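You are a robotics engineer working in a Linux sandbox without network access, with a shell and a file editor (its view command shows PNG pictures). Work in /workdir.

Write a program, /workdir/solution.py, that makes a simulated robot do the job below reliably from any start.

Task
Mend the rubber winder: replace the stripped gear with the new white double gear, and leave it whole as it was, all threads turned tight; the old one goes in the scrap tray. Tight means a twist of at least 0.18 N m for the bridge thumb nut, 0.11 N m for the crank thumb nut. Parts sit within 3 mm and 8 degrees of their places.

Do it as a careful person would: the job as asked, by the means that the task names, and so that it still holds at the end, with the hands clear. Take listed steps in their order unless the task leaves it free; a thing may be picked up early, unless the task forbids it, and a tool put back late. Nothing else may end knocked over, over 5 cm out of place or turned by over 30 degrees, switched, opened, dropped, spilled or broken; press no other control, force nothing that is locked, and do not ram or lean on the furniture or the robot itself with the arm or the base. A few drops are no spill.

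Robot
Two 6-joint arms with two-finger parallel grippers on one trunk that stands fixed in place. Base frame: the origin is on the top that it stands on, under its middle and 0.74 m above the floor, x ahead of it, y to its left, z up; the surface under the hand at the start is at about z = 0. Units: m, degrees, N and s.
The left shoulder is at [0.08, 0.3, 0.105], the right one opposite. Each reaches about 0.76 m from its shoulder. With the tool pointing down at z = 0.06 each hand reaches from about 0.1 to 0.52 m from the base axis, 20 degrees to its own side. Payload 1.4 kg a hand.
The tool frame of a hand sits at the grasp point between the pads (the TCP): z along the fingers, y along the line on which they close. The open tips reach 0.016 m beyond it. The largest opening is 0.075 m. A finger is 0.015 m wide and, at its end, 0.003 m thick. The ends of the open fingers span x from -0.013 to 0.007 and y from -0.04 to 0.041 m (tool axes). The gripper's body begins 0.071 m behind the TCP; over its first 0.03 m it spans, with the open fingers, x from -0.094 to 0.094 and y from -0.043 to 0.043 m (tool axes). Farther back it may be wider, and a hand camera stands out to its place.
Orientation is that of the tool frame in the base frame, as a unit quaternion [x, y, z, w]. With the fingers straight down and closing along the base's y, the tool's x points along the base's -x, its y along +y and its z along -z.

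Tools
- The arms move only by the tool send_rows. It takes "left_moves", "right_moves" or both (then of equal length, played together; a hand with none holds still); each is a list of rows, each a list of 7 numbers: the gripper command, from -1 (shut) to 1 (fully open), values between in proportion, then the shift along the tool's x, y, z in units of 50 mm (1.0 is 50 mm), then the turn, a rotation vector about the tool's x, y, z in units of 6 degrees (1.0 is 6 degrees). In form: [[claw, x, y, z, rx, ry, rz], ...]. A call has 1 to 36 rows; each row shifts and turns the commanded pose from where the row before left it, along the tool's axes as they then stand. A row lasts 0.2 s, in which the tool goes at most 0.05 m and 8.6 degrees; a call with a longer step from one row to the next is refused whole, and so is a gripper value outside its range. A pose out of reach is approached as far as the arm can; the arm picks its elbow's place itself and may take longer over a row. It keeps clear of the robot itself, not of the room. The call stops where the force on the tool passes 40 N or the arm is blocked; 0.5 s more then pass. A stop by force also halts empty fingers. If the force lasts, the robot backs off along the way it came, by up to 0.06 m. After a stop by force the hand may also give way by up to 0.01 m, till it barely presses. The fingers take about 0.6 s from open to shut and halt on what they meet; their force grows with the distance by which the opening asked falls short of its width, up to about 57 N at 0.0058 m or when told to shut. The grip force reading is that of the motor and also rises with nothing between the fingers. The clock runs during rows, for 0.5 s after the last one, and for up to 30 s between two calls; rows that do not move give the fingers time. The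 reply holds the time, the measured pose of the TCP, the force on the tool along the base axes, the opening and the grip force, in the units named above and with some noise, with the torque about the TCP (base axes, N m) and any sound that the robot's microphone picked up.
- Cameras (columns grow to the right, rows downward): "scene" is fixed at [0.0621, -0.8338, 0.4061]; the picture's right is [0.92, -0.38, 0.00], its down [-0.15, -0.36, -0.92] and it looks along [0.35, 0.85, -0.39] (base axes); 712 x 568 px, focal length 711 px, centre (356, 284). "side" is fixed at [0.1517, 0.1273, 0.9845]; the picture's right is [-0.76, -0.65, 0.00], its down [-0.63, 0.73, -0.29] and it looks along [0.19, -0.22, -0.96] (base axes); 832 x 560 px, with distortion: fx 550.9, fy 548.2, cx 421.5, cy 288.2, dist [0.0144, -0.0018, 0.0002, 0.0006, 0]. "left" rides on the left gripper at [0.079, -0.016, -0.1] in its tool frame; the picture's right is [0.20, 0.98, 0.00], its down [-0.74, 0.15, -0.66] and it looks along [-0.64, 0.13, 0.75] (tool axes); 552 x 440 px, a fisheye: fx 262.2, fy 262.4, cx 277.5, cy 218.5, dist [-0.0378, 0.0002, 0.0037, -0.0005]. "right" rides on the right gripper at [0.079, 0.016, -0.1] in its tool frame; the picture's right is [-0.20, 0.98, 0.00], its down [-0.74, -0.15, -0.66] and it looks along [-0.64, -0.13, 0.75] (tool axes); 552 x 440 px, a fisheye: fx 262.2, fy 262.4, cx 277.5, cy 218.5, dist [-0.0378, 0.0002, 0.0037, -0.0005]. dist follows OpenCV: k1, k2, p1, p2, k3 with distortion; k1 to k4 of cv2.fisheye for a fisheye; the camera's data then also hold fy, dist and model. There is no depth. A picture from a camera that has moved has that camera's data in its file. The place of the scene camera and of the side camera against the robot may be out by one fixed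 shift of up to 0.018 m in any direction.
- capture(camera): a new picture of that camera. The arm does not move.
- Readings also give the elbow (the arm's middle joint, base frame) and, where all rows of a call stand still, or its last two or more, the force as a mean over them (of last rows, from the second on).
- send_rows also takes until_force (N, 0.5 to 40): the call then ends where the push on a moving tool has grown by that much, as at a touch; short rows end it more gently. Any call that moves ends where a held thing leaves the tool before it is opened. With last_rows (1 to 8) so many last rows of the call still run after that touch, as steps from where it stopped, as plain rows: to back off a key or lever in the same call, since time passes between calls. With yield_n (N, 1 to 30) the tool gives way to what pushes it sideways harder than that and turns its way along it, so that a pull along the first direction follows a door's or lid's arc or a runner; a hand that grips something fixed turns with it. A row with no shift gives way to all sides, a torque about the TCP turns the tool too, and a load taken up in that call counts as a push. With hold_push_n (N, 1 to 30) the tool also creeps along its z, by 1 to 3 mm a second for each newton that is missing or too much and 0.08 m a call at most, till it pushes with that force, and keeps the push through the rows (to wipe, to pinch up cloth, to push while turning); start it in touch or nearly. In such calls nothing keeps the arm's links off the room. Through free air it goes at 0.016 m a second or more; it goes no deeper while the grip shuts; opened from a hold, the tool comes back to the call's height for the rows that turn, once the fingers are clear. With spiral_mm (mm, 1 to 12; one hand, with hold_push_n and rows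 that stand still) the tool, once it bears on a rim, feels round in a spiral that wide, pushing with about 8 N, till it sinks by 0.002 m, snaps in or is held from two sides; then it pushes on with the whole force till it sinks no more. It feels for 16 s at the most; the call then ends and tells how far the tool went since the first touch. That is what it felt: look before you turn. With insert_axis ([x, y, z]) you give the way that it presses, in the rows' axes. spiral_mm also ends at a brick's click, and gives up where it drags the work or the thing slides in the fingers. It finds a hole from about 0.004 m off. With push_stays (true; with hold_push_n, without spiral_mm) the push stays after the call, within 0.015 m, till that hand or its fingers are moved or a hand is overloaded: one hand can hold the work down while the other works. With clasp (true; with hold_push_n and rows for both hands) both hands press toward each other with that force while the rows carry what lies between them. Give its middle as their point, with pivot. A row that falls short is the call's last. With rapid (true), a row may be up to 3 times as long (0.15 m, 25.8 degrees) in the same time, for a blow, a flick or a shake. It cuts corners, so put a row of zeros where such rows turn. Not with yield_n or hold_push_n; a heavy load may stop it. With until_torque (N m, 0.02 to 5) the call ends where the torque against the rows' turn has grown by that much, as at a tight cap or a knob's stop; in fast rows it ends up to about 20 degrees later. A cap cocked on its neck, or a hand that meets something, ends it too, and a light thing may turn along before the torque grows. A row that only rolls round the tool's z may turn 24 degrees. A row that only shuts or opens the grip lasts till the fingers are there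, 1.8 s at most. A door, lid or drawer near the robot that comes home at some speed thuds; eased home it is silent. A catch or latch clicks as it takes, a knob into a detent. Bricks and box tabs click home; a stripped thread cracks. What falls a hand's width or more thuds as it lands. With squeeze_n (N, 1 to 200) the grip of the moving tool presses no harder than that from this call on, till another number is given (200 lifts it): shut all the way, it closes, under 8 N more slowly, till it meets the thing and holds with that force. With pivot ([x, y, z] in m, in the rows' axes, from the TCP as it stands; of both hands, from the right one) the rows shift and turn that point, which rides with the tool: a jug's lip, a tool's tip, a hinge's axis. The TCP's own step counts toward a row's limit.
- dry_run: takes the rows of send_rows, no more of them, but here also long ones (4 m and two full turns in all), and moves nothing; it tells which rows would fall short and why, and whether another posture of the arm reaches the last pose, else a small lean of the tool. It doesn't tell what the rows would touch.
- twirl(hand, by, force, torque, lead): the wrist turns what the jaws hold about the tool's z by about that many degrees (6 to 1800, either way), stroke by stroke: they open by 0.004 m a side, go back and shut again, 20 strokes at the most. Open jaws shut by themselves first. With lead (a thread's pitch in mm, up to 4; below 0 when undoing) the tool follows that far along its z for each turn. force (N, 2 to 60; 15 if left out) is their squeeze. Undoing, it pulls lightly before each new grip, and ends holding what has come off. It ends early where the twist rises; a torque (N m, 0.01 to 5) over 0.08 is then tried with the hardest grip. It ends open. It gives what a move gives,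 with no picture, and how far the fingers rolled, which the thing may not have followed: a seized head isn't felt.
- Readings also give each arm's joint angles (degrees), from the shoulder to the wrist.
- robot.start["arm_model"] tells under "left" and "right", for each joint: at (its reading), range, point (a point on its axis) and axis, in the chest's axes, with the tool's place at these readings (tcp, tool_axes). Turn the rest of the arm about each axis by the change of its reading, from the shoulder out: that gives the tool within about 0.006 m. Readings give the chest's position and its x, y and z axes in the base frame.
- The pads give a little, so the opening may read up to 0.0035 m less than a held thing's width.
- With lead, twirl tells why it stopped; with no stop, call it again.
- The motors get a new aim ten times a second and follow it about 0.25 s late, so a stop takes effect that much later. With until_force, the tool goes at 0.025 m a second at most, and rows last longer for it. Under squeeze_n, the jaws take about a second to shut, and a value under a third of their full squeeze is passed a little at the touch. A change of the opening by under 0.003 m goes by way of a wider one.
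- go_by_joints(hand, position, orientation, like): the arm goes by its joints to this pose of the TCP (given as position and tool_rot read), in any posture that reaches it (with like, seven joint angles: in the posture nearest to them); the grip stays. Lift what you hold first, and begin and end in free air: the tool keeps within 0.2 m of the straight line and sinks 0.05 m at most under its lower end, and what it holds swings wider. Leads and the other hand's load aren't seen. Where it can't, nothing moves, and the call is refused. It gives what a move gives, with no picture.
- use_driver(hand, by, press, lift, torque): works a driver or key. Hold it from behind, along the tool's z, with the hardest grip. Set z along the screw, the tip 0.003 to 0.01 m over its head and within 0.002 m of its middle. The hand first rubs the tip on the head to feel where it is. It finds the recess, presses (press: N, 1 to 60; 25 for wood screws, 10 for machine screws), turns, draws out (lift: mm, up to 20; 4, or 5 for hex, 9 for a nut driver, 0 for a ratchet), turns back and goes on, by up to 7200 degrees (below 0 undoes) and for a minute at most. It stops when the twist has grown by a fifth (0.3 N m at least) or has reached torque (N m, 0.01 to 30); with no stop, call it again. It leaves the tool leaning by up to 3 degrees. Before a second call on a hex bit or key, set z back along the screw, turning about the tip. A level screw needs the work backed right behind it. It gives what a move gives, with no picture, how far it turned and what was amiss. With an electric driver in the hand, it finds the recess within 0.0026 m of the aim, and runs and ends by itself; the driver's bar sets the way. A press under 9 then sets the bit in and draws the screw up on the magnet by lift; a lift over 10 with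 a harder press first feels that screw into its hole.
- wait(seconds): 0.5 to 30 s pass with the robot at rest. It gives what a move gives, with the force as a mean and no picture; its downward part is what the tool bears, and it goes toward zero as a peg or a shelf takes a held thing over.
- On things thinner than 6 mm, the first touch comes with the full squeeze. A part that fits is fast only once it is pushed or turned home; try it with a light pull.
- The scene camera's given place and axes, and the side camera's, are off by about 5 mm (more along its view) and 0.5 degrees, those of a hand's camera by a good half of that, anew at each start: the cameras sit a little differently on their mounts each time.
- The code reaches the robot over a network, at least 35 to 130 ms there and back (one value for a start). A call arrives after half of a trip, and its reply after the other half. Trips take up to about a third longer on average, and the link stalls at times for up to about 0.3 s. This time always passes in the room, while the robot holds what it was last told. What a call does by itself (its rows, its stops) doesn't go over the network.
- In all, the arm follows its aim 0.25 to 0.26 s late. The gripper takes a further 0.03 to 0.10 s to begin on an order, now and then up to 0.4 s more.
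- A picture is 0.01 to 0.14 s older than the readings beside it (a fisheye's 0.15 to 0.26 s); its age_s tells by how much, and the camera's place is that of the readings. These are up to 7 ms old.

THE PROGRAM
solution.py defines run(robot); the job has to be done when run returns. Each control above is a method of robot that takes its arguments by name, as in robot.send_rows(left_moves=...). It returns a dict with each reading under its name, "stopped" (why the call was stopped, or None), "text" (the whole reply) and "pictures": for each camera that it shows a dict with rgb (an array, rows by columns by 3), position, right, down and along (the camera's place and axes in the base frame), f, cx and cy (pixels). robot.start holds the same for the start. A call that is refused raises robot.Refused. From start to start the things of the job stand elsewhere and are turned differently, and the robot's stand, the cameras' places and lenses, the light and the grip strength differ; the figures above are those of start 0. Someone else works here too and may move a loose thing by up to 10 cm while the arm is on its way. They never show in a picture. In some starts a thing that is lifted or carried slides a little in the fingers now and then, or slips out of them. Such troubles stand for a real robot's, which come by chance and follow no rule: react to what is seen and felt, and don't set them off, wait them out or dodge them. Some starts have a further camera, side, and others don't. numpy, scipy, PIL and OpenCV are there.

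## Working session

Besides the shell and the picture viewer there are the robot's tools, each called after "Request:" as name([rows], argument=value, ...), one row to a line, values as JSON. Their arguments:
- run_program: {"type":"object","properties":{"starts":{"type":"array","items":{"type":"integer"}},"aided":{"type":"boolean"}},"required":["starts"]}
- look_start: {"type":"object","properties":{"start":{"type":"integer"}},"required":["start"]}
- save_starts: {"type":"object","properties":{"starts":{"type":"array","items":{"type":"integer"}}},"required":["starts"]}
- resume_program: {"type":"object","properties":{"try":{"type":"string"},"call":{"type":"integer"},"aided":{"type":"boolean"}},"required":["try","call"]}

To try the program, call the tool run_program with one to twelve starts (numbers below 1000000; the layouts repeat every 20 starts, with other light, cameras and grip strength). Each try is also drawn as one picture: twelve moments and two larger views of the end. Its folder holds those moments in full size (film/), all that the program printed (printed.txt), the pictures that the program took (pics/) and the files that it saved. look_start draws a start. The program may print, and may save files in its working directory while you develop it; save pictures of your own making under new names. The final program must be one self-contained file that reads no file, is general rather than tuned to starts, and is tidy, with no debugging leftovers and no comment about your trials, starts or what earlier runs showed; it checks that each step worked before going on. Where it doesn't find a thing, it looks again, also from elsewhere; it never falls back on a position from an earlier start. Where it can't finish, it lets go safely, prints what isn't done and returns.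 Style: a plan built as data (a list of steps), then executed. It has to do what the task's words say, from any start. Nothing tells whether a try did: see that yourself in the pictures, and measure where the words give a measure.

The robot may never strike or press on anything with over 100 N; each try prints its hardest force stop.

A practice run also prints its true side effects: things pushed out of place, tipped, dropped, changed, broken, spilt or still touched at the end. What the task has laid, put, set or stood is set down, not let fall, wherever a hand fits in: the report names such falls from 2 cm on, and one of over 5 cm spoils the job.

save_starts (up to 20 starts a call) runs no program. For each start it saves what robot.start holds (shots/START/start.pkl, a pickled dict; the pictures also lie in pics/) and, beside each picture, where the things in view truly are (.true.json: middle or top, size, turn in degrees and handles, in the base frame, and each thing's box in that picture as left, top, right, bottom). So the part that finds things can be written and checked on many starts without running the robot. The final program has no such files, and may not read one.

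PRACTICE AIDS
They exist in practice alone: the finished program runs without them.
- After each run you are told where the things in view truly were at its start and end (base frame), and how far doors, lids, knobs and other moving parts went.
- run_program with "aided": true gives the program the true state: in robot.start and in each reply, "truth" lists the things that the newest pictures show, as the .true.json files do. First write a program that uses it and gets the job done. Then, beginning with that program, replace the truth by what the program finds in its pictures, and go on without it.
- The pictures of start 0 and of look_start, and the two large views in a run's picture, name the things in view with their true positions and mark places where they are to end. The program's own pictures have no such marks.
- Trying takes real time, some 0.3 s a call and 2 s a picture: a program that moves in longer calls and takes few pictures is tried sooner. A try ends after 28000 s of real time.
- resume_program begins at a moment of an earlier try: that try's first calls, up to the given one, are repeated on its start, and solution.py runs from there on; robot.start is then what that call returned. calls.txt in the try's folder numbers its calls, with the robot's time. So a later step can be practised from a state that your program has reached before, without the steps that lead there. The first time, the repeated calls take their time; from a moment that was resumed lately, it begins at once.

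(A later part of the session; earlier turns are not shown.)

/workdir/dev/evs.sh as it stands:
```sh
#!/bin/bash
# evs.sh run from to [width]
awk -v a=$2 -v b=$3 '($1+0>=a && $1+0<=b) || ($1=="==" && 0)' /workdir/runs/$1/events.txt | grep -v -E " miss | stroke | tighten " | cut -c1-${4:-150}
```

```bash
cd /workdir; for s in 76 81; do cat runs/028_start$s/printed.txt | head -24; grep  "==\|TEST DROP" runs/028_start$s/events.txt | tail -4; done; grep "==" runs/028_start80/events.txt | tail -3; grep -n "seat\|match" runs/028_start80/events.txt | tail -12 | cut -c1-130
```

```text
Trouble: the bridge has slipped out.
Trouble: the old gear has slipped out.
Trouble: the jaws missed the old gear.
Trouble: the mat is not to be seen.
Trouble: the mat is not to be seen.
Trouble: the mat is not to be seen.
Trouble: the mat is not to be seen.
Trouble: the mat is not to be seen.
Trouble: the mat is not to be seen.
Trouble: the old gear is not where it was.
Trouble: the jaws missed the old gear.
GAVE UP gave up park old gear 1471.3
== park spacer: call 267 t 697 cpu 100
== park drive gear: call 287 t 740 cpu 112
298 TEST DROP old gear
== gave up park old gear: call 535 t 1471 cpu 311
Trouble: the new gear has slipped out.
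Trouble: the bridge has slipped out.
Trouble: the left nut has slipped out.
Trouble: the left nut is not where it was.
Trouble: the mat is not to be seen.
Trouble: the mat is not to be seen.
Trouble: the mat is not to be seen.
Trouble: the mat is not to be seen.
Trouble: the mat is not to be seen.
Trouble: the mat is not to be seen.
Trouble: the mat is not to be seen.
Trouble: the mat is not to be seen.
GAVE UP gave up put_on left nut 2163.0
== put_on right nut: call 471 t 1077 cpu 169
== screw right nut: call 542 t 1253 cpu 184
551 TEST DROP left nut
== gave up put_on left nut: call 805 t 2163 cpu 422
== park spacer: call 239 t 616 cpu 78
== park drive gear: call 257 t 653 cpu 87
== gave up park old gear: call 284 t 699 cpu 108
157:246 match drive gear [-0.5 -30.3 53.0] y-1.3 t0.0 s0.74 c1.0 T[0 -30 53.0] y-1 t0
159:249 match drive gear [-0.5 -29.8 53.0] y-1.4 t0.2 s0.76 cNone T[0 -30 53.0] y-1 t0
163:254 seat drive gear [-3.8 0.6 0.3 0.9 1.2 -0.1] F [-3.6, -0.6, 5.8]
164:257 match drive gear [-73.5 -149.7 9.0] y-25.0 t0.0 s0.69 c1.0 T[-73 -150 9.0] y-25 t0
166:258 match crank nut [8.7 -178.6 9.0] y-27.1 t0.0 s0.92 c1.0 T[9 -178 9.0] y110 t0
167:258 match spacer [-108.5 -100.6 9.0] y-60.7 t0.0 s0.67 c1.0 T[-109 -100 9.0] y-60 t0
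168:258 match drive gear [-73.5 -149.7 9.0] y-25.0 t0.0 s0.69 c1.0 T[-73 -150 9.0] y-25 t0
169:258 match new gear [-82.0 -235.1 9.0] y80.9 t0.0 s0.82 c0.87 T[-82 -235 9.0] y-99 t0
170:260 match old gear [-0.2 10.1 53.0] y0.4 t0.0 s0.76 c0.92 T[0 10 53.0] y0 t0
172:264 match old gear [-0.1 10.1 53.0] y0.9 t0.1 s0.71 cNone T[0 10 53.0] y1 t1
198:289 seat old gear [1.5 -0.8 0.1 1.0 0.5 -0.3] F [-3.4, 0.0, 3.2]
199:292 match old gear [71.5 -150.4 9.0] y-74.5 t0.0 s0.75 c0.96 T[71 -150 9.0] y-74 t0
```

```bash
cd /workdir; grep -H "MISSING\|not where it was\|in the way" runs/02[3-8]_*/events.txt | cut -c1-110 | awk -F: '{print $1": "$2}' | sed 's/runs\///; s/\/events.txt//' | head -50; for s in 76; do dev/evs.sh 028_start$s 287 400 140 | grep -v "c1.0 T.*xx"; done | head -50
```

```text
023_start23: 334 TROUBLE the drive gear is not where it was
023_start28: 233 MISSING crank nut
023_start28: 381 MISSING crank nut
023_start28: 394 TROUBLE the drive gear is not where it was
023_start33: 357 MISSING left nut
023_start33: 635 TROUBLE the crank is not where it was
024_start50: 296 MISSING crank nut
024_start56: 379 MISSING left nut
026_start61: 321 TROUBLE the new gear is not where it was
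026_start61: 335 TROUBLE the new gear is not where it was
026_start61: 349 TROUBLE the new gear is not where it was
026_start61: 363 TROUBLE the new gear is not where it was
026_start61: 377 TROUBLE the new gear is not where it was
026_start64: 769 TROUBLE the left nut is not where it was
026_start64: 799 TROUBLE the left nut is not where it was
026_start65: 428 TROUBLE the spacer is not where it was
026_start66: 156 TROUBLE the crank is not where it was
026_start66: 172 TROUBLE the crank is not where it was
026_start67: 333 TROUBLE the new gear is not where it was
026_start67: 347 TROUBLE the new gear is not where it was
026_start67: 361 TROUBLE the new gear is not where it was
026_start67: 375 TROUBLE the new gear is not where it was
026_start67: 389 TROUBLE the new gear is not where it was
026_start69: 434 TROUBLE the drive gear is not where it was
026_start70: 399 TROUBLE the drive gear is not where it was
026_start70: 413 TROUBLE the drive gear is not where it was
026_start70: 429 TROUBLE the drive gear is not where it was
026_start70: 472 TROUBLE the drive gear is not where it was
026_start71: 331 TROUBLE the drive gear is not where it was
026_start71: 362 TROUBLE the drive gear is not where it was
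026_start71: 537 MISSING left nut
026_start73: 370 TROUBLE the drive gear is not where it was
026_start73: 491 MISSING left nut
028_start76: 440 MISSING spacer
028_start76: 450 MISSING drive gear
028_start76: 460 MISSING old gear
028_start76: 470 MISSING new gear
028_start76: 482 TROUBLE the old gear is not where it was
028_start76: 494 MISSING bridge
028_start76: 504 MISSING spacer
028_start76: 514 MISSING drive gear
028_start77: 508 MISSING right nut
028_start81: 411 MISSING right nut
028_start81: 472 MISSING crank nut
028_start81: 724 TROUBLE the left nut is not where it was
028_start83: 353 TROUBLE the drive gear is not where it was
028_start84: 337 MISSING crank nut
028_start85: 371 TROUBLE the old gear is not where it was
287 match drive gear [58.7 -198.4 9.0] y-34.7 t0.0 s0.70 c1.0 T[59 -198 9.0] y-35 t0
288 match crank nut [80.7 -130.5 9.0] y-19.9 t0.0 s0.96 c1.0 T[81 -130 9.0] y117 t0
288 match bridge [-20.2 -339.7 23.0] y-126.9 t0.0 s0.97 c1.0 T[-20 -339 23.5] y-127 t0
288 match spacer [0.7 -170.7 9.0] y-78.8 t0.0 s0.61 c1.0 T[1 -171 9.0] y-77 t0
288 match drive gear [58.7 -198.4 9.0] y-34.8 t0.0 s0.71 c1.0 T[59 -198 9.0] y-35 t0
290 match old gear [-0.2 10.2 53.0] y-0.5 t0.0 s0.75 c0.87 T[0 10 53.0] y0 t0
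292 match old gear [-0.2 10.2 53.0] y-0.5 t0.0 s0.71 c0.9 T[0 10 53.0] y0 t0
295 match old gear [-0.1 10.0 53.0] y-0.5 t0.3 s0.73 cNone T[0 10 53.0] y0 t1
297 grasp old gear [-0.3 10.1 100.5] y-0.4 t0.5 s0.68/0.68 slid [-0.0 0.0 0.0 0.0 -0.0 0.1] op21.3 T[-1 10 101.0] y0 t1
298 TEST DROP old gear
299 TROUBLE the old gear has slipped out
305 INSPECT old gear [-86.   58.   19.2] of [((0.3), (-86.0), (58.0), (19.0)), ((0.3), (-34.0), (368.0), (19.0)), ((0.05), (272.0), (-10.0),
311 match old gear [-87.1 57.2 28.7] y-64.3 t179.8 s0.78 c1.0 T[-87 57 9.0] y-4 t180
311 match crank [-30.1 169.5 9.0] y-0.0 t0.0 s0.70 c1.0 T[-30 170 9.5] y-1 t0
311 match old gear [-87.1 57.2 28.7] y-64.3 t179.8 s0.78 c1.0 T[-87 57 9.0] y-4 t180
313 match old gear [-87.2 57.0 28.7] y-64.7 t179.8 s0.62 c1.0 T[-87 57 9.0] y-4 t179
319 match old gear [-87.5 56.8 28.7] y-65.3 t179.8 s0.66 c1.0 T[-87 57 9.0] y-5 t180
325 match old gear [-87.9 56.5 28.7] y-66.3 t179.8 s0.63 c1.0 T[-88 57 9.0] y-5 t179
331 match old gear [-88.5 56.3 28.7] y-68.0 t179.8 s0.59 c1.0 T[-89 56 9.0] y-7 t179
336 TROUBLE the jaws missed the old gear
342 INSPECT old gear [-108.    54.    19.2] of [((0.29), (-108.0), (54.0), (19.0)), ((0.28), (-28.0), (370.0), (19.0)), ((0.06), (276.0), (-
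348 match old gear [-110.1 52.3 28.7] y-13.5 t179.7 s0.76 c1.0 T[-110 52 9.0] y-13 t180
348 match crank [-30.2 169.6 9.0] y0.1 t0.0 s0.72 c1.0 T[-30 169 9.5] y-1 t0
348 match old gear [-110.1 52.5 28.7] y-13.6 t179.7 s0.76 c1.0 T[-110 52 9.0] y-13 t180
351 match old gear [-110.0 52.4 28.7] y-13.6 t179.7 s0.82 c1.0 T[-110 52 9.0] y-13 t180
355 match old gear [-110.1 52.4 28.7] y-13.6 t179.7 s0.81 c1.0 T[-110 52 9.0] y-13 t180
358 match old gear [-110.8 52.3 28.7] y-13.6 t179.7 s0.83 cNone T[-111 52 9.0] y-14 t179
360 grasp old gear [-111.1 51.8 46.0] y-13.6 t179.4 s0.79/0.79 slid [0.0 -0.0 -0.0 0.0 0.0 -0.0] op62.1 T[-111 52 27.0] y-14 t179
360 STAND UP lean 54 rel 139 left 85
363 grasp old gear [-66.9 -358.4 64.6] y57.4 t87.6 s0.51/0.61 slid [-0.6 -1.3 0.2 1.2 -0.8 0.1] op62.1 T[-71 -366 55.0] y58 t88
364 seat old gear [-2.3 1.8 -0.9 3.4 -0.9 -0.1] F [-2.2, 1.0, 2.8]
371 INSPECT old gear [ -86.  -396.    19.2] of [((0.29), (-86.0), (-396.0), (19.0)), ((0.09), (-178.0), (-490.0), (19.0))]
377 match old gear [-88.8 -400.2 28.5] y-36.0 t179.8 s0.73 c1.0 T[-89 -400 9.0] y144 t180
379 match old gear [-88.8 -400.2 28.5] y-35.9 t179.8 s0.85 c1.0 T[-89 -400 9.0] y144 t180
381 match old gear [-88.8 -400.2 28.5] y-36.0 t179.8 s0.84 c1.0 T[-89 -400 9.0] y144 t180
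384 match old gear [-88.9 -400.1 28.5] y-36.0 t179.8 s0.87 cNone T[-89 -400 9.0] y144 t180
386 grasp old gear [-88.7 -401.0 46.4] y-36.0 t179.8 s0.85/0.85 slid [-0.0 0.0 -0.0 0.0 0.0 0.0] op62.0 T[-89 -401 27.0] y144 t179
386 STAND UP lean 54 rel 141 left 87
388 big correction [-0.2 -0.3 5.0 -0.3 -1.7 -0.6]
388 grasp old gear [-65.7 -360.3 68.8] y-130.6 t88.0 s0.55/0.55 slid [0.1 -0.1 -0.0 0.0 0.0 0.1] op62.0 T[-70 -368 59.0] y52 t88
389 seat old gear [-1.2 1.4 -0.8 0.6 -1.1 -0.7] F [-2.4, 0.3, 2.8]
396 INSPECT old gear [ -76.  -362.    19.2] of [((0.26), (-76.0), (-362.0), (19.0)), ((0.09), (-178.0), (-490.0), (19.0))]
```

```bash
cd /workdir; dev/evs.sh 028_start81 548 660 140 | head -40; cat runs/026_start61/solution.py; for d in runs/026_* runs/025_* runs/024_*; do echo "$d: $(cat $d/printed.txt | tr '\n' ' ' | cut -c1-200)"; done
```

```text
548 match left nut [50.2 -242.2 9.0] y-48.4 t0.1 s0.89 cNone T[50 -242 9.0] y87 t0
550 grasp left nut [50.8 -242.2 26.5] y-48.4 t0.7 s0.95/0.95 slid [-0.0 0.0 0.0 0.0 0.1 -0.0] op24.9 T[50 -242 27.0] y87 t1
551 TEST DROP left nut
552 TROUBLE the left nut has slipped out
558 INSPECT left nut [  0.    76.   103.45] of [(1.0, (0.0), (76.0), (103.0)), ((0.49), (-50.0), (374.0), (16.0)), ((0.34), (-62.0), (272.0)
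564 match left nut [-3.2 76.2 93.0] y88.6 t89.7 s0.33 c0.0 T[0 -78 89.0] y151 t0
564 INSPECT left nut [-50.   374.    15.95] of [((0.49), (-50.0), (374.0), (16.0)), ((0.34), (-62.0), (272.0), (16.0)), ((0.32), (-6.0), (27
571 match left nut [-16.9 388.7 18.4] y-96.0 t31.0 s0.51 c1.0 T[227 108 12.0] y116 t59
573 big correction [-0.5 0.1 3.9 0.4 0.5 0.1]
575 INSPECT left nut [ -6.   272.    15.95] of [((0.35), (-6.0), (272.0), (16.0)), ((0.34), (-62.0), (272.0), (16.0)), ((0.16), (236.0), (11
581 match left nut [1.1 265.6 14.6] y-151.9 t38.8 s0.42 c1.0 T[227 108 12.0] y116 t59
581 INSPECT left nut [-62.   272.    15.95] of [((0.34), (-62.0), (272.0), (16.0)), ((0.16), (236.0), (112.0), (16.0)), ((0.14), (296.0), (-
588 match left nut [-49.8 255.0 23.7] y60.9 t40.2 s0.45 c1.0 T[227 108 12.0] y116 t59
592 INSPECT left nut [-10.   380.    15.95] of [((0.52), (-10.0), (380.0), (16.0)), ((0.17), (238.0), (112.0), (16.0)), ((0.14), (296.0), (-
598 match left nut [-6.2 386.9 17.7] y-71.7 t38.9 s0.51 c1.0 T[227 108 12.0] y116 t59
598 INSPECT left nut [238.   112.    15.95] of [((0.17), (238.0), (112.0), (16.0)), ((0.14), (296.0), (-86.0), (16.0)), ((0.06), (268.0), (-
604 match left nut [228.3 101.5 16.3] y155.2 t60.8 s0.67 c1.0 T[227 108 12.0] y116 t59
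608 INSPECT left nut [296.   -86.    15.95] of [((0.14), (296.0), (-86.0), (16.0)), (np.float32(0.07), (-36.0), (-63.0), (42.0)), ((0.06), (
614 match left nut [289.7 -74.1 29.9] y142.9 t93.1 s0.40 c0.59 T[227 108 12.0] y116 t59
614 INSPECT left nut [-36.02 -62.63  41.77] of [(np.float32(0.07), (-36.0), (-63.0), (42.0)), ((0.06), (268.0), (-6.0), (16.0)), (np.float32
621 match left nut [-12.5 -48.0 32.5] y178.2 t82.6 s0.49 c0.0 T[0 -78 89.0] y151 t0
625 INSPECT left nut [ 292.   -194.     15.95] of [((0.11), (292.0), (-194.0), (16.0)), ((0.06), (266.0), (-6.0), (16.0)), ((0.03), (298.0),
631 match left nut [279.0 -177.0 24.1] y90.0 t90.0 s0.32 c0.97 T[227 108 12.0] y116 t59
631 INSPECT left nut [266.    -6.    15.95] of [((0.06), (266.0), (-6.0), (16.0)), ((0.03), (298.0), (72.0), (16.0)), ((0.02), (254.0), (216
638 match left nut [249.3 -10.0 18.0] y143.7 t37.2 s0.39 c0.47 T[227 108 12.0] y116 t59
642 INSPECT left nut [-35.49  67.6   43.03] of [(np.float32(0.06), (-35.0), (68.0), (43.0)), (np.float32(0.04), (-14.0), (-74.0), (110.0)), 
648 match left nut [-32.0 35.0 36.0] y-167.3 t73.7 s0.24 c1.0 T[0 -78 89.0] y151 t0
648 INSPECT left nut [-13.7  -73.52 110.35] of [(np.float32(0.04), (-14.0), (-74.0), (110.0)), ((0.03), (298.0), (72.0), (16.0)), ((0.02), (
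654 match left nut [0.3 -78.4 87.9] y80.6 t3.2 s0.00 c1.0 T[0 -78 89.0] y151 t0
658 INSPECT left nut [-140.   -482.     15.95] of [((0.16), (-140.0), (-482.0), (16.0)), ((0.09), (296.0), (-68.0), (16.0)), ((0.09), (-164.
660 big correction [1.1 0.9 -3.7 0.5 -0.5 0.1]
import sys; sys.path.insert(0,'/workdir/dev')
from harness import *
def run(robot):
    n=start_no(); r=np.random.default_rng(n); steps=['%s %s'%(s.__name__,p) for s,p in core.PLAN if s.__name__ not in('survey','screw','stand_clear','unscrew')]
    for s in (steps[:8] if n%3==0 else steps[8:]):
        if r.random()<0.7: DROP[s]=int(r.integers(5,34))
    ev('DROPS',DROP); job=begin(robot)
    play(job,core.PLAN[:13] if n%3==0 else None,total=4200,each=900)
runs/026_start61: Trouble: the new gear has slipped out. Trouble: the new gear is not where it was. Trouble: the new gear is not where it was. Trouble: the new gear is not where it was. Trouble: the new gear is not whe
runs/026_start63: Trouble: the right arm halted: test drop. Trouble: the crank has slipped out. Trouble: the crank cannot be stood up. Trouble: the crank cannot be stood up. TIMEOUT timeout park_on_peg crank 1094.4 
runs/026_start64: Trouble: the drive gear has slipped out. Trouble: the drive gear does not go onto its pin. Trouble: the spacer has slipped out. Trouble: the right nut has slipped out. Trouble: the left nut has slippe
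runs/026_start65: Trouble: the new gear has slipped out. Trouble: the drive gear has slipped out. Trouble: the spacer is not where it was. Trouble: the spacer has slipped out. Trouble: the spacer is not to be found. TI
runs/026_start66: Trouble: the crank has slipped out. Trouble: the crank is not where it was. Trouble: the crank is not where it was. Trouble: the crank has slipped out. TIMEOUT timeout park_on_peg crank 1096.9 
runs/026_start67: Trouble: the new gear has slipped out. Trouble: the new gear is not where it was. Trouble: the new gear is not where it was. Trouble: the new gear is not where it was. Trouble: the new gear is not whe
runs/026_start68: Trouble: the new gear has slipped out. Trouble: the drive gear has slipped out. Trouble: the spacer has slipped out. Trouble: the spacer is not to be found. TIMEOUT timeout put_on spacer 1845.5 
runs/026_start69: Trouble: the right arm halted: test drop. Trouble: the crank nut has slipped out. Trouble: the right arm halted: stopped in row 4 (right hand): the held thing left the tool; the commanded pose is now 
runs/026_start70: Trouble: the new gear has slipped out. Trouble: the drive gear has slipped out. Trouble: the drive gear is not where it was. Trouble: the drive gear is not where it was. Trouble: the drive gear is not
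runs/026_start71: Trouble: the new gear has slipped out. Trouble: the drive gear is not where it was. Trouble: the drive gear is not where it was. Trouble: the spacer has slipped out. Trouble: the bridge has slipped ou
runs/026_start72: Trouble: the crank has slipped out. Trouble: the crank cannot be stood up. Trouble: the jaws missed the crank. Trouble: the crank has slipped out. TIMEOUT timeout park_on_peg crank 1091.3 
runs/026_start73: Trouble: the new gear has slipped out. Trouble: the drive gear is not where it was. Trouble: the drive gear has slipped out. Trouble: the bridge has slipped out. Trouble: the bridge cannot be gripped 
runs/025_start60: done 46.8 cpu 14 
runs/025_start62: done 47.7 cpu 15 
runs/024_start40: Trouble: the old gear has slipped out. Trouble: the right nut has slipped out. Trouble: the old gear has slipped out. done 1673.6 cpu 179 
runs/024_start41: done 1524.0 cpu 148 
runs/024_start42: Trouble: the drive gear has slipped out. Trouble: the bridge does not go onto its pin. Trouble: the crank nut has slipped out. Trouble: the crank nut cannot be gripped where it lies. Trouble: the cran
runs/024_start44: done 1588.2 cpu 150 
runs/024_start45: Trouble: the right arm halted: test drop. Trouble: the crank is not on its rest. Trouble: the spacer has slipped out. Trouble: the right nut has slipped out. done 1754.7 cpu 214 
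runs/024_start50: done 1481.1 cpu 145 
runs/024_start51: done 1495.0 cpu 142 
runs/024_start54: Trouble: the right arm halted: test drop. Trouble: the left nut has slipped out. done 1645.1 cpu 188 
runs/024_start55: done 1492.4 cpu 142 
runs/024_start56: Trouble: the new gear has slipped out. Trouble: the bridge has slipped out. Trouble: the jaws missed the bridge. Trouble: the jaws missed the bridge. Trouble: the jaws missed the bridge. Trouble: the 
runs/024_start57: Trouble: the right nut has slipped out. Trouble: the crank has slipped out. Trouble: the crank cannot be gripped where it lies. Trouble: the jaws missed the crank. Trouble: the crank does not go onto 
runs/024_start59: done 1513.2 cpu 135 
```

```bash
cd /workdir; for a in "023_start28 215 245" "024_start50 280 310" "023_start33 345 370"; do echo "--- $a"; dev/evs.sh $a 130 | grep -v "INSPECT\|grasp\|probe\|seat" | head -14; done; grep -h "STAND UP" runs/028*/events.txt | awk '{print $5,$7,$9}' | tr '\n' ';'
```

```text
--- 023_start28 215 245
224 match bridge [91.7 -108.2 12.7] y-2.6 t14.7 s0.62 c1.0 T[93 -108 15.5] y-3 t157
226 match bridge [91.7 -109.0 12.7] y-2.5 t14.7 s0.69 c1.0 T[93 -108 15.5] y-3 t157
228 match bridge [91.7 -108.8 12.7] y-2.4 t14.7 s0.68 c1.0 T[93 -108 15.5] y-3 t157
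232 TROUBLE the jaws missed the bridge
233 match crank nut [76.4 -137.1 9.0] y-21.0 t0.0 s0.25 c0.45 T[51 -143 11.0] y124 t47
233 match crank nut [76.2 -137.1 9.0] y-21.0 t0.0 s0.25 c0.45 T[51 -143 11.0] y124 t47
233 MISSING crank nut
243 match crank nut [56.0 -142.6 13.3] y-86.3 t47.4 s0.93 c1.0 T[51 -143 11.0] y124 t47
--- 024_start50 280 310
295 match new gear [-0.2 10.1 52.9] y108.1 t0.4 s0.83 c0.76 T[0 10 53.0] y-72 t0
296 match crank nut [76.2 -128.7 9.0] y-22.2 t0.0 s0.33 c0.0 T[160 -90 9.0] y115 t0
296 MISSING crank nut
307 match crank nut [159.8 -90.2 9.0] y162.9 t0.0 s0.94 c1.0 T[160 -90 9.0] y115 t0
309 match drive gear [130.5 -168.8 9.0] y-24.4 t0.0 s0.72 c1.0 T[131 -169 9.0] y-24 t0
--- 023_start33 345 370
345 match bridge [0.9 -250.4 23.0] y-112.2 t0.0 s0.97 c1.0 T[1 -250 23.5] y-112 t0
349 match bridge [1.0 -250.4 23.0] y-112.1 t0.0 s0.97 c1.0 T[1 -250 23.5] y-112 t0
352 match bridge [1.1 -250.4 23.0] y-112.1 t0.3 s0.96 cNone T[1 -250 23.5] y-112 t0
355 TEST DROP bridge
356 TROUBLE the bridge has slipped out
357 match crank nut [79.0 -131.8 9.0] y-18.9 t0.0 s0.86 c1.0 T[79 -132 9.0] y118 t0
357 match left nut [50.7 -264.7 9.0] y-57.1 t0.0 s0.18 c0.0 T[51 -269 9.0] y96 t0
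357 match left nut [50.8 -264.7 9.0] y-57.1 t0.0 s0.23 c0.0 T[51 -269 9.0] y96 t0
357 MISSING left nut
367 match left nut [50.4 -268.8 9.0] y143.5 t0.0 s0.95 c1.0 T[51 -269 9.0] y96 t0
54 139 85;54 141 87;46 13 0;46 98 52;38 94 56;46 62 16;42 136 94;46 100 54;46 7 0;46 51 5;46 30 0;46 108 62;46 62 16;38 140 102;34 101 67;
```

```bash
cd /workdir; dev/evs.sh 028_start76 396 500 130 | grep -v INSPECT | head -50; grep -c "big correction" runs/02[48]*/events.txt | tr '\n' ' ' | sed 's/runs\///g; s/\/events.txt//g'; grep -h "big correction" runs/02[468]*/events.txt | tr -d '[]' | awk '{m=0; for(i=4;i<=6;i++){a=$i<0?-$i:$i; if(a>m)m=a}; if(m>6.5) print}' | head -20
```

```text
402 match old gear [-81.2 -363.5 44.9] y-101.0 t106.4 s0.28 c1.0 T[-83 -363 31.0] y63 t90
408 big correction [-6.4 -0.1 -6.4 0.8 -4.2 -0.2]
408 TROUBLE the mat is not to be seen
412 big correction [-7.1 7.8 -9.0 5.1 -1.3 0.1]
412 TROUBLE the mat is not to be seen
416 NO GRID [-178.1 -489.7 137.5] y-123.4 t179.8
416 TROUBLE the mat is not to be seen
420 big correction [-1.4 8.8 14.6 -4.0 15.3 0.4]
420 TROUBLE the mat is not to be seen
424 big correction [5.0 -8.8 -3.0 1.6 -4.1 0.2]
424 TROUBLE the mat is not to be seen
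428 big correction [4.0 0.1 21.3 -8.2 8.7 0.9]
428 TROUBLE the mat is not to be seen
432 big correction [-0.4 7.7 -7.3 1.7 -16.0 -1.5]
434 big correction [5.2 4.9 4.8 -2.1 -0.4 -0.4]
436 big correction [-6.0 -0.1 10.8 -0.6 -0.2 0.2]
440 match old gear [-98.6 -334.8 40.6] y-117.1 t90.1 s0.51 c1.0 T[-83 -363 31.0] y63 t90
440 match bridge [-18.9 -335.7 23.0] y-126.8 t0.0 s0.57 c0.9 T[-20 -339 23.5] y-127 t0
440 match spacer [2.6 -173.0 9.0] y-78.8 t0.0 s0.35 c1.0 T[1 -171 9.0] y-77 t0
440 MISSING spacer
442 big correction [6.9 -5.6 3.5 -0.6 -0.3 0.0]
444 big correction [-1.4 3.5 1.0 -0.4 -0.3 -0.0]
450 match spacer [-19.3 -170.8 9.0] y-107.5 t0.0 s0.65 c1.0 T[1 -171 9.0] y-77 t0
450 match drive gear [56.8 -197.0 9.0] y-36.2 t0.0 s0.27 c0.7 T[59 -198 9.0] y-35 t0
450 match drive gear [56.9 -201.1 9.0] y-33.5 t0.0 s0.20 c0.73 T[59 -198 9.0] y-35 t0
450 MISSING drive gear
452 big correction [1.6 1.6 -5.2 -0.2 -0.1 -0.0]
460 match drive gear [38.8 -198.5 9.0] y145.2 t0.0 s0.64 c1.0 T[59 -198 9.0] y-35 t0
460 match old gear [-102.0 -335.4 40.6] y-118.6 t90.1 s0.22 c1.0 T[-83 -363 31.0] y63 t90
460 MISSING old gear
462 big correction [-2.7 6.5 0.3 0.7 -0.2 0.1]
464 big correction [3.2 3.5 1.7 -0.1 -0.2 -0.2]
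470 match old gear [-98.6 -334.8 40.2] y-116.7 t89.7 s0.41 c1.0 T[-83 -363 31.0] y63 t90
470 match new gear [-88.0 -211.0 9.0] y-174.0 t0.0 s0.23 c0.34 T[-85 -214 9.0] y-171 t0
470 MISSING new gear
472 big correction [8.0 6.4 7.6 -0.7 -0.3 -0.2]
478 big correction [-6.1 -2.3 -1.4 0.1 0.1 0.2]
480 match new gear [-105.0 -194.1 9.0] y9.1 t0.0 s0.82 c1.0 T[-85 -214 9.0] y-171 t0
482 big correction [0.1 0.8 -17.8 -0.0 -1.1 0.1]
482 match old gear [-99.5 -337.7 40.2] y-119.4 t89.7 s0.22 c1.0 T[-93 -396 9.0] y147 t180
482 TROUBLE the old gear is not where it was
486 big correction [5.8 -5.2 8.0 0.2 0.6 -0.8]
494 match old gear [-92.9 -375.8 28.6] y147.0 t179.7 s0.75 c1.0 T[-93 -396 9.0] y147 t180
494 match bridge [-17.4 -336.2 23.0] y-132.5 t0.0 s0.13 c0.6 T[-20 -339 23.5] y-127 t0
494 match bridge [-20.1 -336.8 23.0] y-128.2 t0.0 s0.15 c0.46 T[-20 -339 23.5] y-127 t0
494 MISSING bridge
496 big correction [6.6 -4.7 -0.4 -0.2 -0.2 0.0]
498 big correction [4.0 -0.4 1.0 -0.3 0.1 -0.0]
500 big correction [-3.4 4.7 0.2 -0.3 -0.3 -0.0]
024_start40:5 024_start41:4 024_start42:1 024_start44:3 024_start45:11 024_start50:1 024_start51:5 024_start54:5 024_start55:6 024_start56:1 024_start57:2 024_start59:4 028_start74:0 028_start75:5 028_start76:30 028_start77:3 028_start78:6 028_start79:1 028_start80:2 028_start81:8 028_start82:2 028_start83:9 028_start84:1 028_start85:3 672 big correction -9.6 8.9 5.9 5.4 2.5 -1.3
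665 big correction 3.5 0.8 6.8 0.7 -1.9 -3.1
5 big correction -7.6 -1.4 1.4 1.2 -0.7 -0.2
744 big correction -8.9 -4.9 4.9 -3.1 -2.9 -2.4
5 big correction 5.7 7.9 3.1 0.9 -0.4 -0.1
634 big correction -3.9 9.1 -11.7 1.3 0.5 1.8
692 big correction 4.1 9.5 -3.1 2.0 2.0 -2.6
5 big correction -6.7 -0.7 1.5 0.8 -0.8 -0.2
196 big correction -1.2 -1.5 -13.3 -2.0 1.4 0.1
198 big correction -0.6 1.1 13.6 1.6 -1.4 0.0
412 big correction -7.1 7.8 -9.0 5.1 -1.3 0.1
420 big correction -1.4 8.8 14.6 -4.0 15.3 0.4
424 big correction 5.0 -8.8 -3.0 1.6 -4.1 0.2
428 big correction 4.0 0.1 21.3 -8.2 8.7 0.9
432 big correction -0.4 7.7 -7.3 1.7 -16.0 -1.5
436 big correction -6.0 -0.1 10.8 -0.6 -0.2 0.2
442 big correction 6.9 -5.6 3.5 -0.6 -0.3 0.0
472 big correction 8.0 6.4 7.6 -0.7 -0.3 -0.2
482 big correction 0.1 0.8 -17.8 -0.0 -1.1 0.1
486 big correction 5.8 -5.2 8.0 0.2 0.6 -0.8
```

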